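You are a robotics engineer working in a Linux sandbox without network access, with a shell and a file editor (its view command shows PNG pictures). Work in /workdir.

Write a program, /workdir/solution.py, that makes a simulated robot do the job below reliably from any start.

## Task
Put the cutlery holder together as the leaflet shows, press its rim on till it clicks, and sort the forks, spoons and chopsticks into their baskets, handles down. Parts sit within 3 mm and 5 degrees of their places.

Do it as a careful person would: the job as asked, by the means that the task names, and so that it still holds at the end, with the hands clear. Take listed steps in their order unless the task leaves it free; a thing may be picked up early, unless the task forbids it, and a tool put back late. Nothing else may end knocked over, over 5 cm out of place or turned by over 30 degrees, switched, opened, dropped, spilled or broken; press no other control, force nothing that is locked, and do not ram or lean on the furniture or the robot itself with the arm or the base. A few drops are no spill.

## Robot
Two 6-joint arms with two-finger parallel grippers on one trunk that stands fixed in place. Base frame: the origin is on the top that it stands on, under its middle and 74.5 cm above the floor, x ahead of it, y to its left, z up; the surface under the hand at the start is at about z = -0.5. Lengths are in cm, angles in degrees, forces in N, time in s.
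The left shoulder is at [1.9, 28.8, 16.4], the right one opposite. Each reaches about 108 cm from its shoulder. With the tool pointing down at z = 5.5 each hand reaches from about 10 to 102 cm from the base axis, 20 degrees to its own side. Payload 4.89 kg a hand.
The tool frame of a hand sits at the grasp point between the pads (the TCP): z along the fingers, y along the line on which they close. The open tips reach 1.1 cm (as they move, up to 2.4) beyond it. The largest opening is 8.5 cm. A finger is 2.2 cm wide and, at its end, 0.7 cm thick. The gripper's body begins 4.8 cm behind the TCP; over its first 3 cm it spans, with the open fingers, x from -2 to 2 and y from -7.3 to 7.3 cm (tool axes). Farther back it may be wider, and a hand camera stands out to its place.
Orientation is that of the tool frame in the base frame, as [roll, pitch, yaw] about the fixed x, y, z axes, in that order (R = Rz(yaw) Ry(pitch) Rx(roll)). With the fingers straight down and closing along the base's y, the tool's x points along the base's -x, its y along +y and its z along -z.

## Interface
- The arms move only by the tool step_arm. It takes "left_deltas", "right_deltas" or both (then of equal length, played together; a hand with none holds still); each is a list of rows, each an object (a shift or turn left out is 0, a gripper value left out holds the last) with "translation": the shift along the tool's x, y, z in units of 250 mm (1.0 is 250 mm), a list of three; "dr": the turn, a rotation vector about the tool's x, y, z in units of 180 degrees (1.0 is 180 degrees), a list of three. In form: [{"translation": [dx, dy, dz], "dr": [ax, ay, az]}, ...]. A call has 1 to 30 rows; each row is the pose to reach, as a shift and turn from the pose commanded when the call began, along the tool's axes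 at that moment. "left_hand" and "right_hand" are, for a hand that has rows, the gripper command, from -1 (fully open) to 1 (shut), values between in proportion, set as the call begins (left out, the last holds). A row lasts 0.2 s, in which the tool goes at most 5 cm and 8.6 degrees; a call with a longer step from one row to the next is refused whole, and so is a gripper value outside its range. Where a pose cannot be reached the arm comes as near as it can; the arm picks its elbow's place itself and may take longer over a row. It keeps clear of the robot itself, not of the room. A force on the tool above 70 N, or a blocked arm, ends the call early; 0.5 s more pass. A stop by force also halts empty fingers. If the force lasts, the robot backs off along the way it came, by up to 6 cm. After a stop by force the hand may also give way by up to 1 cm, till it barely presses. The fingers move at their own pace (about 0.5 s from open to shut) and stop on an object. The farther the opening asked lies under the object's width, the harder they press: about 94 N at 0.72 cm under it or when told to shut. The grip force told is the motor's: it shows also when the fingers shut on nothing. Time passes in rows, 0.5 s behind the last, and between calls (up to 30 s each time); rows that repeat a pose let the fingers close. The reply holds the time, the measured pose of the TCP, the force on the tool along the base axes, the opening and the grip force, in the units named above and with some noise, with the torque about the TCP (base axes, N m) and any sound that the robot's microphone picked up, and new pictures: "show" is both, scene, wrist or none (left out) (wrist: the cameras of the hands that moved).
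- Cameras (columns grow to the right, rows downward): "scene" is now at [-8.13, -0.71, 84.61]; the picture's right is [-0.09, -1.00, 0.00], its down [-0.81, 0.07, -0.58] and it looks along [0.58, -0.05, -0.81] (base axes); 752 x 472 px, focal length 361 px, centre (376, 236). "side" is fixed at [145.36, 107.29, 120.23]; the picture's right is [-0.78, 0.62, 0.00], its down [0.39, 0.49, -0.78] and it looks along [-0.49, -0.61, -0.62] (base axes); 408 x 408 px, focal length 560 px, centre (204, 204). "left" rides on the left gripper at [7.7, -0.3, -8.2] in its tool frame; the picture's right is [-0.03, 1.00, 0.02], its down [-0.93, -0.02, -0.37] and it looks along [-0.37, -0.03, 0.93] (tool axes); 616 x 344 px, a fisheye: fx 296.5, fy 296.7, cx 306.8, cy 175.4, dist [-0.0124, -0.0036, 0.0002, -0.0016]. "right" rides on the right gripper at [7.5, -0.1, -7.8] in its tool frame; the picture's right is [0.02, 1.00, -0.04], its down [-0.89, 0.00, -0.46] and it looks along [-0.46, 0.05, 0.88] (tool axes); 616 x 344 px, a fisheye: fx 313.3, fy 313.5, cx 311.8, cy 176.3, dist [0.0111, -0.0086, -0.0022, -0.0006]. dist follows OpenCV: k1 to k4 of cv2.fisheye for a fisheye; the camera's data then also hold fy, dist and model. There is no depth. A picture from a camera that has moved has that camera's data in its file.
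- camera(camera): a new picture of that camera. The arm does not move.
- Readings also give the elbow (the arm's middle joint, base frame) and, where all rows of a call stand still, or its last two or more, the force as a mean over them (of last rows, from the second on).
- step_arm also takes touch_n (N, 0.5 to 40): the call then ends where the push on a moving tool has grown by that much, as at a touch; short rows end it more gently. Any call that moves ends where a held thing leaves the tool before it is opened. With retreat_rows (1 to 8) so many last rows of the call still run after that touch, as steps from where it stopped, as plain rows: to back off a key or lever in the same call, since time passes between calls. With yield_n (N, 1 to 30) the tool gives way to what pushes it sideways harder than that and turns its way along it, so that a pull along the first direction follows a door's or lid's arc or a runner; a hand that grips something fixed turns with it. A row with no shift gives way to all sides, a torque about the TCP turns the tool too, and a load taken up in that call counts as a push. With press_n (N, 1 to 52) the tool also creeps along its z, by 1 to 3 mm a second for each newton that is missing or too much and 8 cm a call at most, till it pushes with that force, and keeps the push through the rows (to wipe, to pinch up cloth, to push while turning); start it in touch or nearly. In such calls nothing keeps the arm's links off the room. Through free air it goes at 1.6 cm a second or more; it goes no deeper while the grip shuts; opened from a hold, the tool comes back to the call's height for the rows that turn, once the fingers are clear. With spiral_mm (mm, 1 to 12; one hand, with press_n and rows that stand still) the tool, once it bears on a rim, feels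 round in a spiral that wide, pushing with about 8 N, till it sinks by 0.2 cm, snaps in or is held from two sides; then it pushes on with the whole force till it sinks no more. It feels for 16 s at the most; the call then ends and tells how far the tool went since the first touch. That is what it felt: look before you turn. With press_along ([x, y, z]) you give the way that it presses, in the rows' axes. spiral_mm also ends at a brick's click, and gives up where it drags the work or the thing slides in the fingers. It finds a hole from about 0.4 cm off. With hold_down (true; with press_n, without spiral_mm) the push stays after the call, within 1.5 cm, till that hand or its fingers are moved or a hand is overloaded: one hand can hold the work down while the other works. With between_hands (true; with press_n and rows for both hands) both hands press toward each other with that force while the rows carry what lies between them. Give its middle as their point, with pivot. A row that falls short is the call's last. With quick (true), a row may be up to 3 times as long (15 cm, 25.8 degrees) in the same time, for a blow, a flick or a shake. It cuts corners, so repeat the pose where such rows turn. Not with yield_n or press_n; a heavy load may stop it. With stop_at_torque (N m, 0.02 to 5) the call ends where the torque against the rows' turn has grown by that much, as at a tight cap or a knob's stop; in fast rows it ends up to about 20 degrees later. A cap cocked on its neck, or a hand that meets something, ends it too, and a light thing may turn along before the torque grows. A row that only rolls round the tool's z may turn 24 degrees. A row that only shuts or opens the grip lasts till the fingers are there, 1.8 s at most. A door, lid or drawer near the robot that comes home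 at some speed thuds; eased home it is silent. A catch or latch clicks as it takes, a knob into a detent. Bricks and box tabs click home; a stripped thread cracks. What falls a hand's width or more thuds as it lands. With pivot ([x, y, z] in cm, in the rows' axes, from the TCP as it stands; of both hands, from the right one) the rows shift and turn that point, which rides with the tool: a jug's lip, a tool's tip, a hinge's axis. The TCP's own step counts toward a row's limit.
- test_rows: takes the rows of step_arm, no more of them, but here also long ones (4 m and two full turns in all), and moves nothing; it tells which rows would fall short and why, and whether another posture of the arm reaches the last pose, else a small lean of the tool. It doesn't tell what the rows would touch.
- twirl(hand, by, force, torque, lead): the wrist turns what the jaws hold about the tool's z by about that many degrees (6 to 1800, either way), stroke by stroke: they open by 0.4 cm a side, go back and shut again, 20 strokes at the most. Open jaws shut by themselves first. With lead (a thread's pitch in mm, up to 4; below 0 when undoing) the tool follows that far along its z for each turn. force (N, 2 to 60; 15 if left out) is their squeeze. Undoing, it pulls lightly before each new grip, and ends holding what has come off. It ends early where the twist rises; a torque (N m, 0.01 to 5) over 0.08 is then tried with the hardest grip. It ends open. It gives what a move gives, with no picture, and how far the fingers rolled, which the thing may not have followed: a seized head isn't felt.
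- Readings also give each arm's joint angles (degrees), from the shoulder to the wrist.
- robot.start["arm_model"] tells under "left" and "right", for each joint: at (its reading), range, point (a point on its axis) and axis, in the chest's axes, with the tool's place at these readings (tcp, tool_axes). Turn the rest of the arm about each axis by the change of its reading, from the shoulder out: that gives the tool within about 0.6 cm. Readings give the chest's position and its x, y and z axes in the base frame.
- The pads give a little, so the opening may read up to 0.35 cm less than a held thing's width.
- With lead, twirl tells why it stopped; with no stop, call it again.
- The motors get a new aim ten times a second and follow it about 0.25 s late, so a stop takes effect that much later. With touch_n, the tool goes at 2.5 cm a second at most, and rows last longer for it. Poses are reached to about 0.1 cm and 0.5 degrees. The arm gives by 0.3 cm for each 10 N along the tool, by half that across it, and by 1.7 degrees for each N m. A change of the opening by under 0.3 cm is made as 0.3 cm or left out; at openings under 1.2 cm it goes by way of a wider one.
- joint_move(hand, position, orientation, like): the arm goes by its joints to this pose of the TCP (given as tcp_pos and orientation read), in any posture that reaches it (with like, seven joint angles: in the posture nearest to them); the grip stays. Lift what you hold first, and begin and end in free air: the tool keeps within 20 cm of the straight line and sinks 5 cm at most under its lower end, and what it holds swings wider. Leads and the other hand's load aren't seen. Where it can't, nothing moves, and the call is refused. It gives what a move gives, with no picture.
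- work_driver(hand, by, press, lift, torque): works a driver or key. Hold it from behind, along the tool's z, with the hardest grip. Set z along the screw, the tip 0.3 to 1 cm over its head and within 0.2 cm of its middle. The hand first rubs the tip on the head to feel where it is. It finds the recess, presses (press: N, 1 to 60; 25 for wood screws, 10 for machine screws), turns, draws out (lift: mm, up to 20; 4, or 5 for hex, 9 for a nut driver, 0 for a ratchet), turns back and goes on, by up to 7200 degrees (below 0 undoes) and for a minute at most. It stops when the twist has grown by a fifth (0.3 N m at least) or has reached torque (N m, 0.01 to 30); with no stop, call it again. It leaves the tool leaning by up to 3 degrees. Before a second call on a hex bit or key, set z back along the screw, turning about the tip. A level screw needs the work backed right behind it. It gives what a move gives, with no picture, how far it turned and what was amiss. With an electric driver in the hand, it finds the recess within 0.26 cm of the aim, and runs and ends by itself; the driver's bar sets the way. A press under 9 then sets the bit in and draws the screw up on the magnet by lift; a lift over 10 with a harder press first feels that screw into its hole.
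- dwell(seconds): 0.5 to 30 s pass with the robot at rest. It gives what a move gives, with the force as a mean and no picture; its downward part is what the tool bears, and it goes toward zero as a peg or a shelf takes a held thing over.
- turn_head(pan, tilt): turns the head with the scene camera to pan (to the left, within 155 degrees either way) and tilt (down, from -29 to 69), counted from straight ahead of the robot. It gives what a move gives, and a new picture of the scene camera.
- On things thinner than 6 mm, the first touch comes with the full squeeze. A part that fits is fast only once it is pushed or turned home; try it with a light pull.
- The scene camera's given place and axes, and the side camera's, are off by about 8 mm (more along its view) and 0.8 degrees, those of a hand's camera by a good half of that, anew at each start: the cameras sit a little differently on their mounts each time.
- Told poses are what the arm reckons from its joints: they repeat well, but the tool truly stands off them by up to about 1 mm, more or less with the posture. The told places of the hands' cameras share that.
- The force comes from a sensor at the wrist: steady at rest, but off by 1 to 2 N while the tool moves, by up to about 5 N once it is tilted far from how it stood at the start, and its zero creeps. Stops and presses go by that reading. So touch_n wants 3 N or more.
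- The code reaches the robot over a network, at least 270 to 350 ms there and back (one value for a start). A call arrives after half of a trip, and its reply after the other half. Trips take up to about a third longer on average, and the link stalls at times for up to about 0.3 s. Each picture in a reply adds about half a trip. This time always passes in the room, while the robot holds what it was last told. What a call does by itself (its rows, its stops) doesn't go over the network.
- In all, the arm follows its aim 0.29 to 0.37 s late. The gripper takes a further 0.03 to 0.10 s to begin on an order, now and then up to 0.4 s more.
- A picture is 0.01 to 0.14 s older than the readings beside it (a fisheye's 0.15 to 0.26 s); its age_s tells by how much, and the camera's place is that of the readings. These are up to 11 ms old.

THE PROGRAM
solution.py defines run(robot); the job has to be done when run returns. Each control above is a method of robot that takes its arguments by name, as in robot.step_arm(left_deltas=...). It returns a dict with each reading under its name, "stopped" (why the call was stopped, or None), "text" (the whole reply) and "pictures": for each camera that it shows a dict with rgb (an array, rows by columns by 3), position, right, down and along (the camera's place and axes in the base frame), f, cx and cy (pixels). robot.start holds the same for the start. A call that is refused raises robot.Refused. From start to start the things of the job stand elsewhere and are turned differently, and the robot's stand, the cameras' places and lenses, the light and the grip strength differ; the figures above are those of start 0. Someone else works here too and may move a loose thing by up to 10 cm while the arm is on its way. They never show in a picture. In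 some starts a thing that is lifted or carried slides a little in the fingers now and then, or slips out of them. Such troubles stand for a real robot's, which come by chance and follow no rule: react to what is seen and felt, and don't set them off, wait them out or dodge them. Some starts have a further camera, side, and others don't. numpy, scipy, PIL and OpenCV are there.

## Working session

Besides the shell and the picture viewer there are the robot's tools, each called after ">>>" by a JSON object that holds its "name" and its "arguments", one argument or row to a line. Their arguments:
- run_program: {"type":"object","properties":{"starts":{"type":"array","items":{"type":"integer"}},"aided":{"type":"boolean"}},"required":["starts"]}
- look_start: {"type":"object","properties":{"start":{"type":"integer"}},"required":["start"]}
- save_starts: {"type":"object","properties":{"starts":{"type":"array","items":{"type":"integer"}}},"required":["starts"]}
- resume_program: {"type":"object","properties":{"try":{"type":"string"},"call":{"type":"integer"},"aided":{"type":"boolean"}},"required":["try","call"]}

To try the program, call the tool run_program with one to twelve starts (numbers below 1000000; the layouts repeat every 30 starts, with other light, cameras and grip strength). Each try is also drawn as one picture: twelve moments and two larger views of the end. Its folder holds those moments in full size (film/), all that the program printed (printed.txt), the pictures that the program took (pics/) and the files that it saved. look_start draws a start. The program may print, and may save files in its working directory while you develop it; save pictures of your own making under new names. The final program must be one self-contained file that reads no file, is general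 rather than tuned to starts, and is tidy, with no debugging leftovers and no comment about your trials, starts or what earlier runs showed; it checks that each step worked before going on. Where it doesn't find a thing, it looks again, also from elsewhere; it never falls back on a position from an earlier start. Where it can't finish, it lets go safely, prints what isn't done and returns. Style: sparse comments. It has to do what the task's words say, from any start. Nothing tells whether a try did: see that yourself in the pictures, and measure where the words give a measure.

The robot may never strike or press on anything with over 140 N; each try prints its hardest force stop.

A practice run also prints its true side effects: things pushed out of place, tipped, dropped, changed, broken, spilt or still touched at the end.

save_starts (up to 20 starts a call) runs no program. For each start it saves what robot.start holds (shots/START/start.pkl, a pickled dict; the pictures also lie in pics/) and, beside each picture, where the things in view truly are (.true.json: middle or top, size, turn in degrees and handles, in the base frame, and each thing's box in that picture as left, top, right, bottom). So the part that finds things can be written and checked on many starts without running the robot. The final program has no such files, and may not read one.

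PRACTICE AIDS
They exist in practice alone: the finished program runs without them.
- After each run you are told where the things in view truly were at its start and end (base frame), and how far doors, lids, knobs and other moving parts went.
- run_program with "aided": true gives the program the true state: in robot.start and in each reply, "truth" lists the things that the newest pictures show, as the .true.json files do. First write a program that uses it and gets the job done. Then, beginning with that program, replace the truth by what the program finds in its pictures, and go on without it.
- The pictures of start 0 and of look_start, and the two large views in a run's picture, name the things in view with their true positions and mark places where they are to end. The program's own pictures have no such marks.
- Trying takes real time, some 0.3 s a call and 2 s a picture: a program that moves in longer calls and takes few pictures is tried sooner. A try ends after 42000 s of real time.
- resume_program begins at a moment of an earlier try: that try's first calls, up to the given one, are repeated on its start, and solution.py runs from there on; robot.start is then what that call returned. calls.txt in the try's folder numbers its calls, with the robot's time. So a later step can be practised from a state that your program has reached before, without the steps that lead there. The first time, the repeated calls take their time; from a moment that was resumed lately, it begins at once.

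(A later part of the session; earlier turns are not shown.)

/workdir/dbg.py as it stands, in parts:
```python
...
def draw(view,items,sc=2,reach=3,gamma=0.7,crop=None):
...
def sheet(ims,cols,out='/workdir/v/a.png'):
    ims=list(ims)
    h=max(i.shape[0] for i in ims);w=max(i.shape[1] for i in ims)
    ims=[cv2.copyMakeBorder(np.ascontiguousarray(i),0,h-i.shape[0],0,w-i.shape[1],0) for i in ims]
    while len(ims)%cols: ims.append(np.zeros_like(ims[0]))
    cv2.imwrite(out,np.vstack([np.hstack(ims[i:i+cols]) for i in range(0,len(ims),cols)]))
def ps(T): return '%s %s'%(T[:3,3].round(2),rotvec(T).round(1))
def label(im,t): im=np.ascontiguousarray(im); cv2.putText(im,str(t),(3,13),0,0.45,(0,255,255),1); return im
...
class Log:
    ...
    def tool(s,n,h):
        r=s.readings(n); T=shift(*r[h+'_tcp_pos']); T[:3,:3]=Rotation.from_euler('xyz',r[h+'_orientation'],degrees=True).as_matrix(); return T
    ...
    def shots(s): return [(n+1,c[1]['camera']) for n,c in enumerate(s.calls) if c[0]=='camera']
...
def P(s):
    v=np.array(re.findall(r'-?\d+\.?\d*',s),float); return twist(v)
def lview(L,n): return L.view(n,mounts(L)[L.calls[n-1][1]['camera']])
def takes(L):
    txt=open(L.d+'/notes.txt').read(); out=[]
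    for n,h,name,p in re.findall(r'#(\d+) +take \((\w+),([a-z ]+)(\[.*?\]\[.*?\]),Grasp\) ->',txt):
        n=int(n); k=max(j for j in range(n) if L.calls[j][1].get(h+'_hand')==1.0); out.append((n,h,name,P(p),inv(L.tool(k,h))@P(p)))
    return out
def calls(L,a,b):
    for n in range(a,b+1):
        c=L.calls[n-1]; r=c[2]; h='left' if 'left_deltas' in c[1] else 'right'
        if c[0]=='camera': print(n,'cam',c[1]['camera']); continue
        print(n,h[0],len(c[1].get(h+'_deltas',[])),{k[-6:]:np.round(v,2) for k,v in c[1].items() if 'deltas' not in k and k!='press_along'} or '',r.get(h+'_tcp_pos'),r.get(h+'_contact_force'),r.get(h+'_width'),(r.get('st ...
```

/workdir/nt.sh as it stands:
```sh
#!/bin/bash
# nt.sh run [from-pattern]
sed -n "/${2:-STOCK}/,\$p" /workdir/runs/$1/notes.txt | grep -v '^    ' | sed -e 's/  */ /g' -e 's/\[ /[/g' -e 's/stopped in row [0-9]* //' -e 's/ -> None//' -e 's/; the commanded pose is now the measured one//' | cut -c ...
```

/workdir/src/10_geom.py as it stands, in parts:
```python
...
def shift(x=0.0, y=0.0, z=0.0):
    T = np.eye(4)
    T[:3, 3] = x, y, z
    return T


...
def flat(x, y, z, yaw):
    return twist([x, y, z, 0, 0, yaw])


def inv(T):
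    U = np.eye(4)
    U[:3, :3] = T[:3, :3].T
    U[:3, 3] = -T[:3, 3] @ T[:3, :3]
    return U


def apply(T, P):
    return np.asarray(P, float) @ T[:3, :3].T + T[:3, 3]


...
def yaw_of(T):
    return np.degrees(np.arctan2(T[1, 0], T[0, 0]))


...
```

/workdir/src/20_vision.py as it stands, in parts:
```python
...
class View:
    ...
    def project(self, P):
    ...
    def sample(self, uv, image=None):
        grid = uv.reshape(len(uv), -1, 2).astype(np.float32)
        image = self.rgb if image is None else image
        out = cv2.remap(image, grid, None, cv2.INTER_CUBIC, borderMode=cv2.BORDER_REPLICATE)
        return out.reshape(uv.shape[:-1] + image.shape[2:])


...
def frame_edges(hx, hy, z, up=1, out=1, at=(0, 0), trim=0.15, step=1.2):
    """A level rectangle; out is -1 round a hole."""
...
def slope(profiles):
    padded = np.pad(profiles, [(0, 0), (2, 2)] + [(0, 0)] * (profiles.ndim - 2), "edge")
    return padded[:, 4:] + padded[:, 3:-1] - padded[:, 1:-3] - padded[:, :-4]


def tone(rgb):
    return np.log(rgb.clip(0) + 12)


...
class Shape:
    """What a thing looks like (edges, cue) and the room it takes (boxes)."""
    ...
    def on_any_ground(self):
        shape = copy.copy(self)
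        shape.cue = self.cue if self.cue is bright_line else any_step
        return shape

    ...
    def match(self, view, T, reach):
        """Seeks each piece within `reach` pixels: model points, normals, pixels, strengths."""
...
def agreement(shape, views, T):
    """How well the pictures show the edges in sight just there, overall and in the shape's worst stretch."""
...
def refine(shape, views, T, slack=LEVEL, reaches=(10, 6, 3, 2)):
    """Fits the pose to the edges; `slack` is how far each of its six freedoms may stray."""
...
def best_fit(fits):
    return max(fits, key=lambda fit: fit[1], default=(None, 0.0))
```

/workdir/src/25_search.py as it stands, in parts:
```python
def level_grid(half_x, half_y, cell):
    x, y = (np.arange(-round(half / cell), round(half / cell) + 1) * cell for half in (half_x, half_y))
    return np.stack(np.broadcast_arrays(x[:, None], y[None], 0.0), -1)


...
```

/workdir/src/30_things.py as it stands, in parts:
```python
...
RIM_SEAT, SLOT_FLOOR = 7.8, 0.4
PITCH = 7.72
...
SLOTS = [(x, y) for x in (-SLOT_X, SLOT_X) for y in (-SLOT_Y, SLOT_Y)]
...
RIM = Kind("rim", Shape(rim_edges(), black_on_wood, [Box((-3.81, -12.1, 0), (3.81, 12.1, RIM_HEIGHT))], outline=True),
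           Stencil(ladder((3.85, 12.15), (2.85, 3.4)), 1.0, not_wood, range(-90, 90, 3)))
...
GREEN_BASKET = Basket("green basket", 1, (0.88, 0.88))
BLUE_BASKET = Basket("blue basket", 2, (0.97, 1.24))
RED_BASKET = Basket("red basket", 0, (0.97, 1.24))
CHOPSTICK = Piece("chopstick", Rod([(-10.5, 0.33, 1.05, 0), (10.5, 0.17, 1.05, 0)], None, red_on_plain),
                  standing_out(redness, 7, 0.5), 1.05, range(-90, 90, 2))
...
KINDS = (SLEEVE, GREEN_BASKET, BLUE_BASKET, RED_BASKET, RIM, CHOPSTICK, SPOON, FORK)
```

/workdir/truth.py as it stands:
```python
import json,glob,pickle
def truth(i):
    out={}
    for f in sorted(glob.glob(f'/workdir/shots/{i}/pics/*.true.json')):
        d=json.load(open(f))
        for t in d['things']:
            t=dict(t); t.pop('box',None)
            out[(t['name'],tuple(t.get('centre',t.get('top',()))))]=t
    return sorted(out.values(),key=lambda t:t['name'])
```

```bash
cd /workdir && cat > t.py <<'E'
from dbg import *
L=Log('019_start36'); calls(L,222,225); calls(L,247,250); calls(L,411,413)
L=Log('019_start31'); calls(L,690,694); print(L.calls[690][2]['left_joint angles'], re.findall(r'leaflet (\[.*)',open(L.d+'/notes.txt').read()))
ims=[label(draw(lview(L,n),[],sc=1),n)[:,110:-110] for n in (399,616)]
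L=Log('019_start35'); txt=open(L.d+'/notes.txt').read()
st=re.findall(r'#(\d+) stands (\w+) .* (\S+)$',txt,re.M); print(st)
ims+=[label(draw(lview(L,int(n)),[],sc=1),n)[:,110:-110] for n,_,_ in st[5:8]+st[-1:]]
sheet(ims,3)
E
python t.py
```

```text
222 r 11 {'ouch_n': np.int64(5)} [35.67, -27.52, 3.18] [0.9, 0.2, 0.7] 2.64  
223 r 3 {'t_hand': np.float64(1.0)} [35.67, -27.52, 3.19] [1.4, 0.6, 1.0] 0.53  
224 r 4  [35.65, -27.45, 7.17] [1.5, 0.2, 0.5] 0.53  
225 r 19  [43.29, -19.27, 11.96] [0.5, 0.8, -1.3] 0.0 row 9  
247 r 4  [41.94, 31.17, 6.33] [0.0, -0.9, -1.8] 2.64  
248 r 11 {'ouch_n': np.int64(5)} [42.12, 31.12, 3.1] [0.4, -1.4, -2.5] 2.64  
249 r 3 {'t_hand': np.float64(1.0)} [42.02, 31.17, 3.08] [0.0, -2.0, 0.6] 0.53  
250 r 4  [42.03, 31.14, 6.86] [0.3, -0.9, -4.0] 0.0 row 4  
411 r 11 {'ouch_n': np.int64(5)} [54.9, -23.45, 2.93] [0.7, -0.4, -2.0] 2.64  
412 r 3 {'t_hand': np.float64(1.0)} [54.87, -23.46, 2.95] [2.0, 0.3, -0.1] 1.0  
413 r 4  [54.88, -23.47, 6.95] [0.9, 0.6, -3.1] 0.0 row 4  
690 l 4  [35.83, -13.17, 6.22] [2.7, 0.8, 2.2] 2.65  
691 l 11 {'ouch_n': np.int64(5)} [35.99, -13.5, 3.56] [2.1, 1.0, 1.9] 2.65  
692 r 0 {'econds': np.float64(0.5)} [23.16, -28.52, 67.29] [0.0, 0.1, -0.7] 2.39  
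693 l 2  [35.96, -13.4, 3.66] [2.1, 0.5, 1.9] 2.65 row 2  
694 l 5  [35.95, -13.41, 10.42] [2.4, 0.8, 1.1] 2.65  
[58.1, 59.5, 0.0, 49.2, 58.3, 113.1, -18.0] ['[28.46  1.86 -0.44][0.  0.  3.6]', '[28.33  2.08 -0.44][0.  0.  3.6]']
[('234', 'chopstick', '0.11'), ('259', 'chopstick', '0.21'), ('302', 'chopstick', '0.09'), ('371', 'chopstick', '0.12'), ('397', 'spoon', '0.00'), ('423', 'spoon', '0.33'), ('464', 'spoon', '0.56'), ('505', 'spoon', '0.36'), ('531', 'fork', '0.00'), ('557', 'fork', '0.00'), ('615', 'fork', '0.00'), ('687', 'fork', '0.04')]
```

View /workdir/v/a.png

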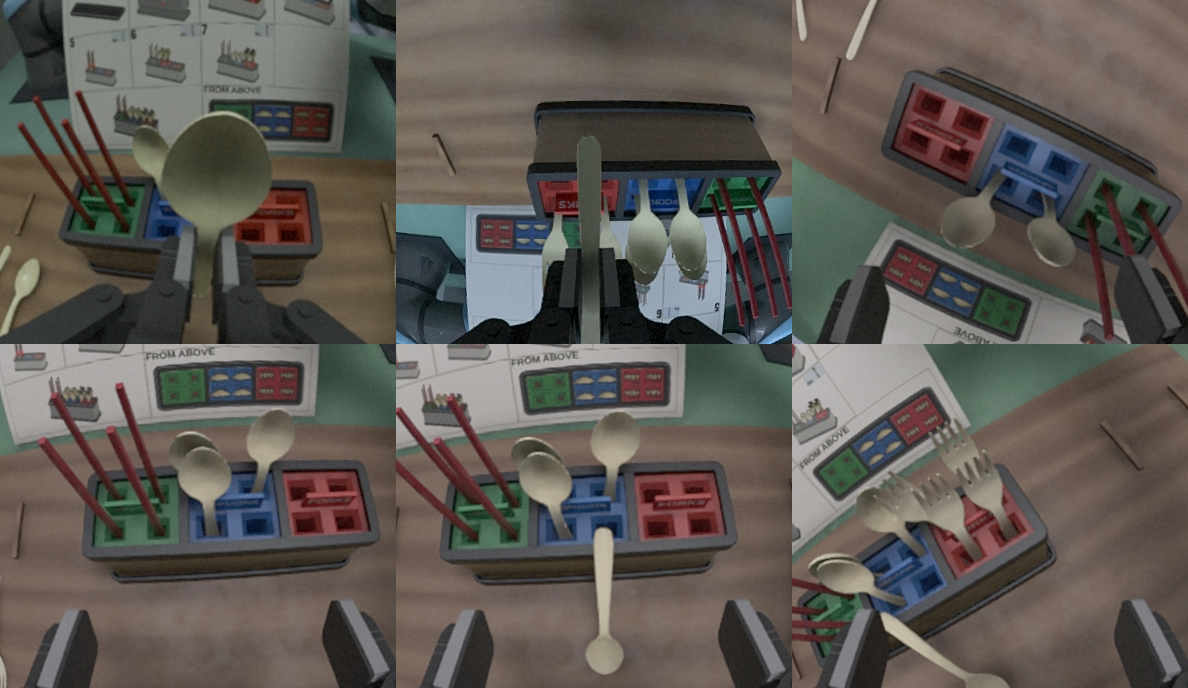

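```bash
cd /workdir && cat > t.py <<'E'
from dbg import *
L=Log('019_start31'); calls(L,389,391); calls(L,617,619); txt=open(L.d+'/notes.txt').read()
ims=[]
for name,k in (('green basket',GREEN_BASKET),('blue basket',BLUE_BASKET),('red basket',RED_BASKET)):
    n,p=re.findall(r'#(\d+) +confirm \(%s(\[.*?\]\[.*?\]),\(View,View\)'%name,txt)[-1]; v=lview(L,int(n)); T=P(p); print(name,apply(inv(T),v.eye))
    im=v.sample(v.project(apply(T,level_grid(3.2,3.8,0.02)+[0,0,8.3]))); im=im[...,k.channel]; ims.append(cv2.cvtColor((255*(im/np.percentile(im,97)).clip(0,1)**0.6).astype(np.uint8),cv2.COLOR_GRAY2BGR))
sh=[n for n,h in L.shots()]; tk=takes(L)
for n in [m for m in sh if 391<m<398]+[m for m in sh if 608<m<615][:1]:
    t=[t for t in tk if t[0]<n][-1]; T=L.tool(n,t[1])@t[4]; k=next(k for k in KINDS if k.name==t[2])
    ims.append(label(draw(lview(L,n),[(k.shape.on_any_ground(),T)],sc=1.6,crop=(381,360)),n))
sheet(ims,3)
E
python t.py; ./nt.sh 019_start35 '#464' | grep -v "touch$" | grep "PLAN\|load\| in " | head -4 | cut -c1-80
```

```text
389 l 7  [45.88, -0.08, 22.05] [0.7, 1.4, 0.2] 1.01  
390 l 17 {'ouch_n': np.int64(4)} [45.89, -0.07, 18.84] [0.0, 1.2, 1.8] 1.01 row 16 
391 l 6  [45.97, -0.08, 22.06] [0.5, 1.3, -0.2] 1.01  
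617 r 7  [46.9, 3.6, 22.64] [1.6, 0.1, -0.4] 0.88  
618 r 17 {'ouch_n': np.int64(4)} [46.98, 3.65, 19.07] [1.0, -2.4, 2.3] 0.88  
619 r 22 {'ouch_n': np.int64(4)} [47.0, 3.62, 18.86] [1.3, -1.1, -0.3] 0.88 row 4  
green basket [ 0.26  8.58 24.86]
blue basket [-0.32  7.62 25.16]
red basket [ 0.56 -7.6  25.21]
#464 PLAN spoon right tilt 12 open 2.6 cost 7.8
#478 PLAN spoon left tilt 35 open 2.6 cost 4.5
#495 load spoon [0. 0.04 -0.01][0.8 -0.5 -0.1] 0.46 2 0
#500 in [-0.01 -0.03 -0.02] [-0.6 -0.6 1.2] 0.94
```

View /workdir/v/a.png

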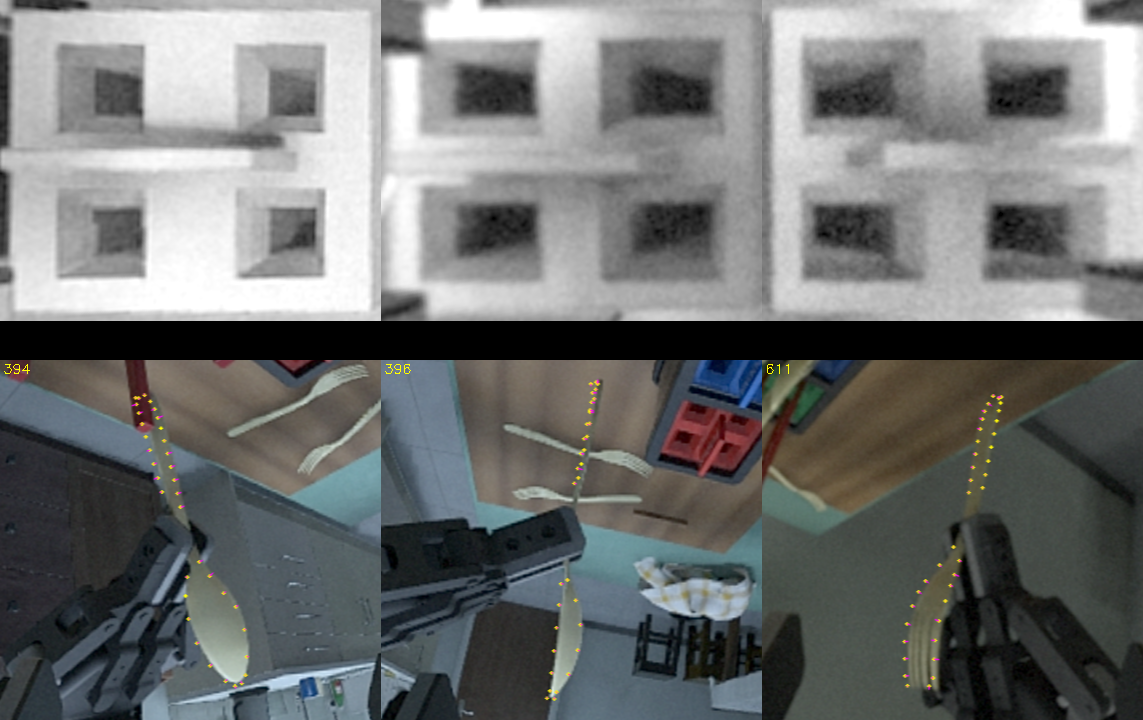

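```bash
cd /workdir && cat > t.py <<'E'
from dbg import *
for st in (31,35,36):
    L=Log('019_start%d'%st); txt=open(L.d+'/notes.txt').read(); sh=[n for n,h in L.shots()]; tk=takes(L)
    for m in re.finditer(r'#(\d+) holder (\[.*?\]).*?\n(?:.*TEXT.*\n)*#(\d+) in (\[.*?\]) (\[.*?\]) (\S+)',txt):
        n=int(m[1]); t=[t for t in tk if t[0]<n][-1]; T=L.tool(n,t[1])@t[4]; k=next(k for k in KINDS if k.name==t[2])
        if k is CHOPSTICK and st!=31: continue
        s=k.shape.on_any_ground(); v=lview(L,n)
        Q,sc=best_fit(refine(s,[v],T,(.3,.05,.2,3,2,3),r) for r in ((5,3,2),(9,6,3,2),(16,10,6,3,2)))
        W=[lview(L,j) for j in sh[sh.index(n)-2:sh.index(n)]]; T2=L.tool(n-2,t[1])@t[4]
        Q2,sc2=best_fit(refine(s,W,T2,(1,.1,.5,2,8,3),r) for r in ((4,3,2),(9,6,3,2)))
        f=np.array(L.calls[int(m[3])-1][2][t[1]+'_contact_force'])-L.calls[n][2][t[1]+'_contact_force']
        print(st,n,t[2][:2],t[1][0],'%3.0f'%-np.degrees(np.arcsin(inv(t[4])[2,0])),m[6],'own %.2f %.2f'%(apply(inv(T)@Q,s.spine[0])[1],sc),'w',(apply(inv(T2)@Q2,s.spine[0])-s.spine[0])[1:],'%.2f'%sc2,'h',P(m[2]+'0 0 0')[:2,3],'z %.1f'%P(m[4]+'0 0 0')[2,3],f.round(1))
E
python t.py | sed -e 's/  */ /g' -e 's/\[ /[/g'
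```

```text
31 224 ch l -55 0.52 own -0.08 0.84 w [-0.13 0.15] 0.87 h [-0.1 0.1] z -0.0 [-0.6 -0.2 0.4]
31 249 ch l 45 0.52 own 0.02 0.56 w [-0.04 0.04] 0.75 h [-0.05 0.1 ] z -0.0 [-0.2 -0.2 0.3]
31 293 ch l -55 0.52 own 0.00 0.86 w [0.01 0.04] 0.79 h [0.08 0.02] z -0.0 [0.2 0.4 0.8]
31 337 ch l -55 0.52 own 0.06 0.82 w [0.06 -0.06] 0.85 h [0.09 -0.01] z -0.1 [-0.5 0. 0.7]
31 362 sp l 25 1.01 own -0.03 0.67 w [-0.08 -0.23] 0.51 h [0.11 -0.01] z -0.0 [-0.3 -0.2 0.3]
31 388 sp l 25 1.01 own -0.07 0.53 w [-0.15 -0.21] 0.57 h [0.06 -0.01] z 5.1 [-0.7 -0.2 1.6]
31 399 sp l 25 1.01 own -0.05 0.55 w [0.51 -0.16] 0.47 h [0.06 -0.03] z 5.1 [-0.6 -0.3 0.9]
31 442 sp l 25 0.95 own -0.13 0.71 w [-0.26 -0.18] 0.51 h [-0. 0.01] z 0.0 [-0.2 -0.4 0.3]
31 483 sp l 45 1.01 own -0.09 0.58 w [-0.02 -0.15] 0.64 h [0. 0.03] z 0.0 [-1.8 -0.1 0.5]
31 525 sp r -55 0.95 own -0.05 0.81 w [-0.01 -0.17] 0.48 h [-0.93 -0.05] z -0.0 [-0.8 0. 0.6]
31 551 fo l 35 0.88 own -0.04 0.68 w [-0.07 -0.2 ] 0.55 h [-0.14 0.05] z 0.0 [-0.6 0.1 0.9]
31 577 fo l -55 0.88 own -0.11 0.65 w [-0.18 -0.18] 0.51 h [-0.98 -0.03] z -0.0 [-0.4 -0.4 0.8]
31 605 fo r -55 0.88 own 0.03 0.80 w [-0.07 -0.21] 0.60 h [0.13 0.22] z 4.8 [-0.7 -1. 0.8]
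31 616 fo r -55 0.88 own 0.04 0.82 w [0.22 -0. ] 0.50 h [0.1 0.23] z 4.6 [-0.3 -1.2 0.1]
31 660 fo r -55 0.88 own 0.01 0.84 w [0. -0.13] 0.54 h [-0.04 0.28] z 0.1 [-0.2 0. 0.2]
35 389 sp l -25 0.94 own 0.02 0.74 w [0.13 -0.06] 0.59 h [0.01 -0.02] z 0.0 [-0.8 -0.7 0.6]
35 415 sp l -45 0.94 own -0.04 0.73 w [0.21 -0.02] 0.57 h [-0.93 0.01] z -0.0 [-0.6 0.4 1. ]
35 456 sp l 35 0.94 own -0.01 0.79 w [-0.07 0.03] 0.48 h [0.06 0.01] z -0.0 [0.2 -0.5 0.6]
35 497 sp l 35 0.94 own -0.11 0.62 w [-0. 0.03] 0.50 h [0.09 -0.01] z -0.0 [-1.9 -0.8 0.3]
35 523 fo l -25 0.88 own -0.05 0.69 w [-0. -0.65] 0.54 h [-0.03 -0.03] z 0.0 [-0.2 -0.2 1.1]
35 549 fo l -55 0.88 own -0.10 0.71 w [0.06 0.03] 0.48 h [-0.03 -0.02] z -0.0 [0. 0.1 0. ]
35 607 fo l 25 0.88 own -0.01 0.70 w [0.1 -0.08] 0.48 h [0.01 -0.02] z 0.0 [-0.8 -0.8 0.4]
35 679 fo l 25 0.88 own -0.00 0.75 w [0.2 -0.06] 0.52 h [0.77 -0.1 ] z 0.0 [0.2 0.3 -0.8]
36 448 sp r 25 0.95 own -0.11 0.78 w [-0.15 -0.19] 0.59 h [-0.04 0. ] z 0.0 [-0.3 0.3 -0.3]
36 474 sp r -35 0.88 own 0.02 0.79 w [-0.05 -0.23] 0.66 h [0.21 0.03] z 0.0 [0.4 -0.8 -0.5]
36 500 sp r 25 0.95 own -0.05 0.62 w [-0.07 0.03] 0.61 h [-0.9 0.04] z -0.0 [-0.1 -0.2 0.4]
36 540 sp r 35 0.95 own -0.13 0.60 w [0.06 -0.12] 0.54 h [0.09 -0.03] z 0.0 [-1.3 -0.1 1. ]
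36 579 fo r 45 0.83 own -0.08 0.57 w [-0.11 -0.06] 0.55 h [0.08 -0.03] z 0.0 [0.2 0.1 1.2]
36 605 fo r -45 0.83 own -0.07 0.87 w [-0.13 -0.84] 0.59 h [-0.05 -0.02] z 0.1 [-0.7 -0.5 0.1]
36 644 fo r 35 0.88 own -0.10 0.57 w [-0.22 -0.25] 0.50 h [-0.03 0. ] z -0.0 [-0.3 1. 0.2]
36 691 fo l 25 0.88 own -0.05 0.72 w [-0.09 0.11] 0.50 h [-0.09 -0.01] z -0.0 [0. 0. 0.]
```

```bash
cd /workdir && cat > t.py <<'E'
from dbg import *
for st in (31,35,36):
    txt=open('runs/019_start%d/notes.txt'%st).read(); out=[]
    for l in txt.split('\n'):
        m=re.match(r'#(\d+) holder (\[.*\]) (\S+)',l)
        if m and int(m[1])>190: out.append('%s(%.1f,%.1f)%s'%(m[1],*P(m[2])[:2,3],m[3][2:]))
        m=re.match(r'#(\d+) stands (\w+) (\[.*?\]\[.*?\])',l)
        if m: out.append('=%s %.2f,%.2f,%.1f|'%(m[2][0],*P(m[3])[:2,3],yaw_of(P(m[3]))))
    print(st,' '.join(out).replace('-0.0','0').replace('0.0,','0,').replace('0.0)','0)').replace('(0,0)',':'))
E
python t.py
```

```text
31 205(0.1,0.1)71 224(-0.1,0.1)79 232(-0.1,0.1)70 =c 44.94,-3.24,2.7| 249(-0.1,0.1)67 257(-0.3,0.1)65 =c 44.61,-3.16,2.9| 293(0.1,0)76 301(-0.1,0)70 =c 44.61,-3.16,2.9| 337(0.1,0)82 345(-0.1,0)64 =c 44.61,-3.16,2.9| 362(0.1,0)73 370(1.0,0)60 =s 45.76,-3.12,2.8| 388(0.1,0)84 399(0.1,0)83 423(-0.8,0)61 442:80 450(0.8,0)67 =s 45.78,-3.15,2.8| 483:69 491:64 =s 45.78,-3.15,2.8| 525(-0.9,-0.1)82 533(0.1,0)74 =s 44.85,-3.25,2.4| 551(-0.1,0.1)73 559(1.1,0)66 =f 45.85,-3.17,2.6| 577(-1.0,0)80 585(-0.1,0.8)56 =f 44.67,-2.40,2.8| 605(0.1,0.2)68 616(0.1,0.2)67 642(0.2,-1.1)60 660(0,0.3)91 668(0.1,0)73 =f 44.86,-3.19,2.5| 710(0.1,0)66 737:70 764(-2.5,0)52 778(-1.3,-0.9)50
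35 208(0.1,0)71 226:71 234:71 =c 47.57,3.61,3.4| 251:72 259:73 =c 47.57,3.61,3.4| 294(-0.2,0)74 302:80 =c 47.57,3.61,3.4| 343(0,-1.1)64 363(-0.2,1.1)69 371(0.1,0)78 =c 47.40,3.59,3.1| 389:72 397(1.0,0)65 =s 48.37,3.63,2.8| 415(-0.9,0)81 423(0.1,0)66 =s 47.44,3.59,3.0| 456(0.1,0)84 464(0.1,0)74 =s 47.44,3.59,3.0| 497(0.1,0)88 505(0.1,0)80 =s 47.44,3.59,3.0| 523:70 531(-0.2,0)66 =f 47.44,3.59,3.0| 549:82 557(-0.2,0)67 =f 47.44,3.59,3.0| 589(0.1,0)60 607:71 615(0.1,0)77 =f 47.44,3.59,3.0| 647(0,-0.1)56 661(-1.3,0.1)55 679(0.8,-0.1)57 687(0.1,0.1)73 =f 46.95,3.52,3.1|
36 214(0.1,-0.1)72 241(0,0.1)70 267:81 284(-0.1,0)84 292:78 =c 43.25,1.56,-5.5| 310(0,0.1)83 318:74 =c 43.25,1.56,-5.5| 334(-0.1,0.1)77 352:82 360(-0.1,0)86 =c 43.25,1.56,-5.5| 396(-0.1,0)79 404:84 =c 43.25,1.56,-5.5| 430(0.2,0.1)70 448:87 456(-0.3,0)70 =s 42.90,1.61,-5.6| 474(0.2,0)75 482(1.1,0)71 =s 44.03,1.50,-5.6| 500(-0.9,0)80 508(0.1,0)79 =s 43.14,1.62,-5.7| 540(0.1,0)83 548(0.1,0)72 =s 43.14,1.62,-5.7| 579(0.1,0)62 587(-0.3,-0.1)65 =f 43.14,1.62,-5.7| 605(-0.1,0)87 613(-0.3,-0.1)73 =f 43.14,1.62,-5.7| 644:76 652:70 =f 43.14,1.62,-5.7| 691(-0.1,0)73 699(0,0.1)70 =f 43.14,1.62,-5.7|
```

```bash
cd /workdir && cat > t.py <<'E'
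from dbg import *
L=Log('019_start31'); s=RIM.seated_shape; ims=[]
for n in (370,388,483):
    v=lview(L,n)
    T=flat(44.9,-3.2,0.37+0.6+RIM_SEAT,2.5)
    for dx in (0,.9):
        Q,sc=refine(s,[v],T@shift(dx),(5,5,1,0,0,20),(3,2)); print(n,ps(inv(T)@Q),'%.2f'%sc)
    ims.append(label(draw(v,[(s,T)],sc=2,crop=(660,330)),n))
v=lview(L,205); ims.append(draw(v,[(s,T)],sc=2,crop=(660,330)))
sheet(ims,2)
E
python t.py
```

```text
370 [0.01 0.03 0.08] [0.  0.  0.4] 0.67
370 [0.92 0.04 0.11] [0.  0.  0.3] 0.60
388 [0.08 0.03 0.07] [0.  0.  0.5] 0.64
388 [0.96 0.03 0.06] [0.  0.  0.3] 0.58
483 [-0.    0.01  0.04] [0.  0.  0.4] 0.76
483 [0.91 0.01 0.05] [0.  0.  0.3] 0.66
```

View /workdir/v/a.png

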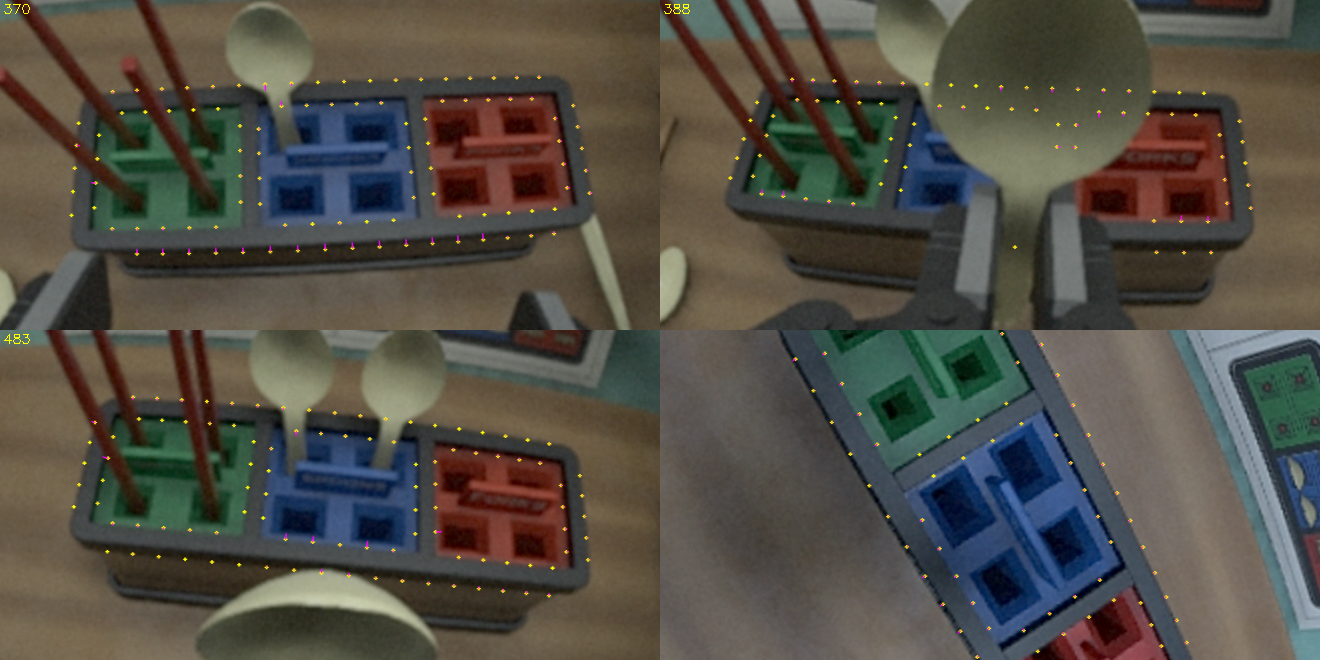

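```bash
cd /workdir && cat > t.py <<'E'
from dbg import *
def colour_beside_grey(p):
    t=tone(p); return 60*slope(np.linalg.norm(t-t.mean(-1,keepdims=True),axis=-1))
def win(top,low):
    e=[]
    for y in (-PITCH,0,PITCH): e+=frame_edges(2.875,3.45,top,1,-1,(0,y),.5)+frame_edges(2.875,3.45,low,-1,-1,(0,y),.5)
    return Shape(e,colour_beside_grey,RIM.shape.boxes,outline=True)
pos={0:[],1:[],2:[]};neg={0:[],1:[],2:[]}
for st,H in ((36,flat(43.2,1.6,.17,-5.5)),(31,flat(44.9,-3.2,.37,2.7)),(35,flat(47.55,3.6,.02,3.2))):
    L=Log('019_start%d'%st); txt=open(L.d+'/notes.txt').read()
    A=[int(n) for n in re.findall(r'#(\d+) holder .*\n(?:.*TEXT.*\n)*#\d+ in ',txt)]; B=[int(n) for n in re.findall(r'#(\d+) stands',txt)]
    V={n:lview(L,n) for n in A+B}; T=H@shift(z=.6+RIM_SEAT)
    for top,low in ((1.3,.8),(1.3,.55)):
        s=win(top,low); o=[]
        for N in (A,B):
            f=[refine(s,[V[n]],T,reaches=(5,3,2)) for n in N]; d=np.array([np.r_[(inv(T)@Q)[:2,3],yaw_of(inv(T)@Q)] for Q,_ in f])
            false=max(agreement(s,[V[n]],T@shift(*x)) for n in N for x in ((.93,0),(-.93,0),(0,.82),(0,-.82),(0,PITCH)))
            o.append('%s±%s %.2f/%.2f f%.2f'%(d.mean(0),d.std(0),min(x[1] for x in f),np.median([x[1] for x in f]),false))
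        print(st,low,' | '.join(o))
    for i,n in enumerate(B):
        for j in (i,i+1):
            if j>11: continue
            b=(GREEN_BASKET,BLUE_BASKET,RED_BASKET)[j//4]; M=H@shift(SLOTS[j%4][0],SLOTS[j%4][1]+(j//4-1)*PITCH,8.9); v=V[n]
            rgb=v.sample(v.project(apply(M,level_grid(.6,.6,.1))),cv2.GaussianBlur(v.rgb,(0,0),.8))
            r=(np.delete(rgb,b.channel,-1)[...,0]-4)/(rgb[...,b.channel]+4)
            (pos if j==i else neg)[j//4].append(np.percentile(r,85))
for k in pos: print(np.sort(pos[k])[:5],np.sort(neg[k])[-5:])
E
python t.py | sed -e 's/  */ /g' -e 's/\[ /[/g'
```

```text
36 0.8 [-0.12 0.06 0.31]±[0.09 0.12 0.6 ] 0.22/0.42 f0.30 | [-0.09 0.04 -0.17]±[0.12 0.09 0.36] 0.41/0.45 f0.32
36 0.55 [-0.16 0.11 0.2 ]±[0.19 0.14 0.64] 0.19/0.39 f0.37 | [-0.11 0.03 -0.09]±[0.18 0.15 0.06] 0.39/0.43 f0.29
31 0.8 [-0.09 0.08 0.4 ]±[0.11 0.08 0.51] 0.22/0.45 f0.38 | [-0.09 0.08 -0.09]±[0.13 0.1 0.46] 0.34/0.46 f0.50
31 0.55 [-0.09 0.06 0.35]±[0.11 0.1 0.84] 0.25/0.42 f0.39 | [-0.1 0.09 0.3 ]±[0.16 0.11 0.62] 0.33/0.42 f0.44
35 0.8 [-0.06 0.03 -0.14]±[0.08 0.1 0.29] 0.26/0.40 f0.34 | [-0.08 0.05 0.19]±[0.06 0.07 0.37] 0.33/0.44 f0.38
35 0.55 [-0.09 0.02 -0.05]±[0.14 0.14 0.48] 0.21/0.38 f0.48 | [-0.13 0.04 0.06]±[0.12 0.08 0.52] 0.31/0.37 f0.31
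[0.17 0.26 0.28 0.52 0.57] [0.29 0.29 0.32 0.43 0.51]
[0.48 0.57 0.89 0.93 0.93] [0.19 0.23 0.26 0.28 0.31]
[0.5 0.53 0.59 0.64 0.65] [0.17 0.2 0.22 0.3 0.38]
```

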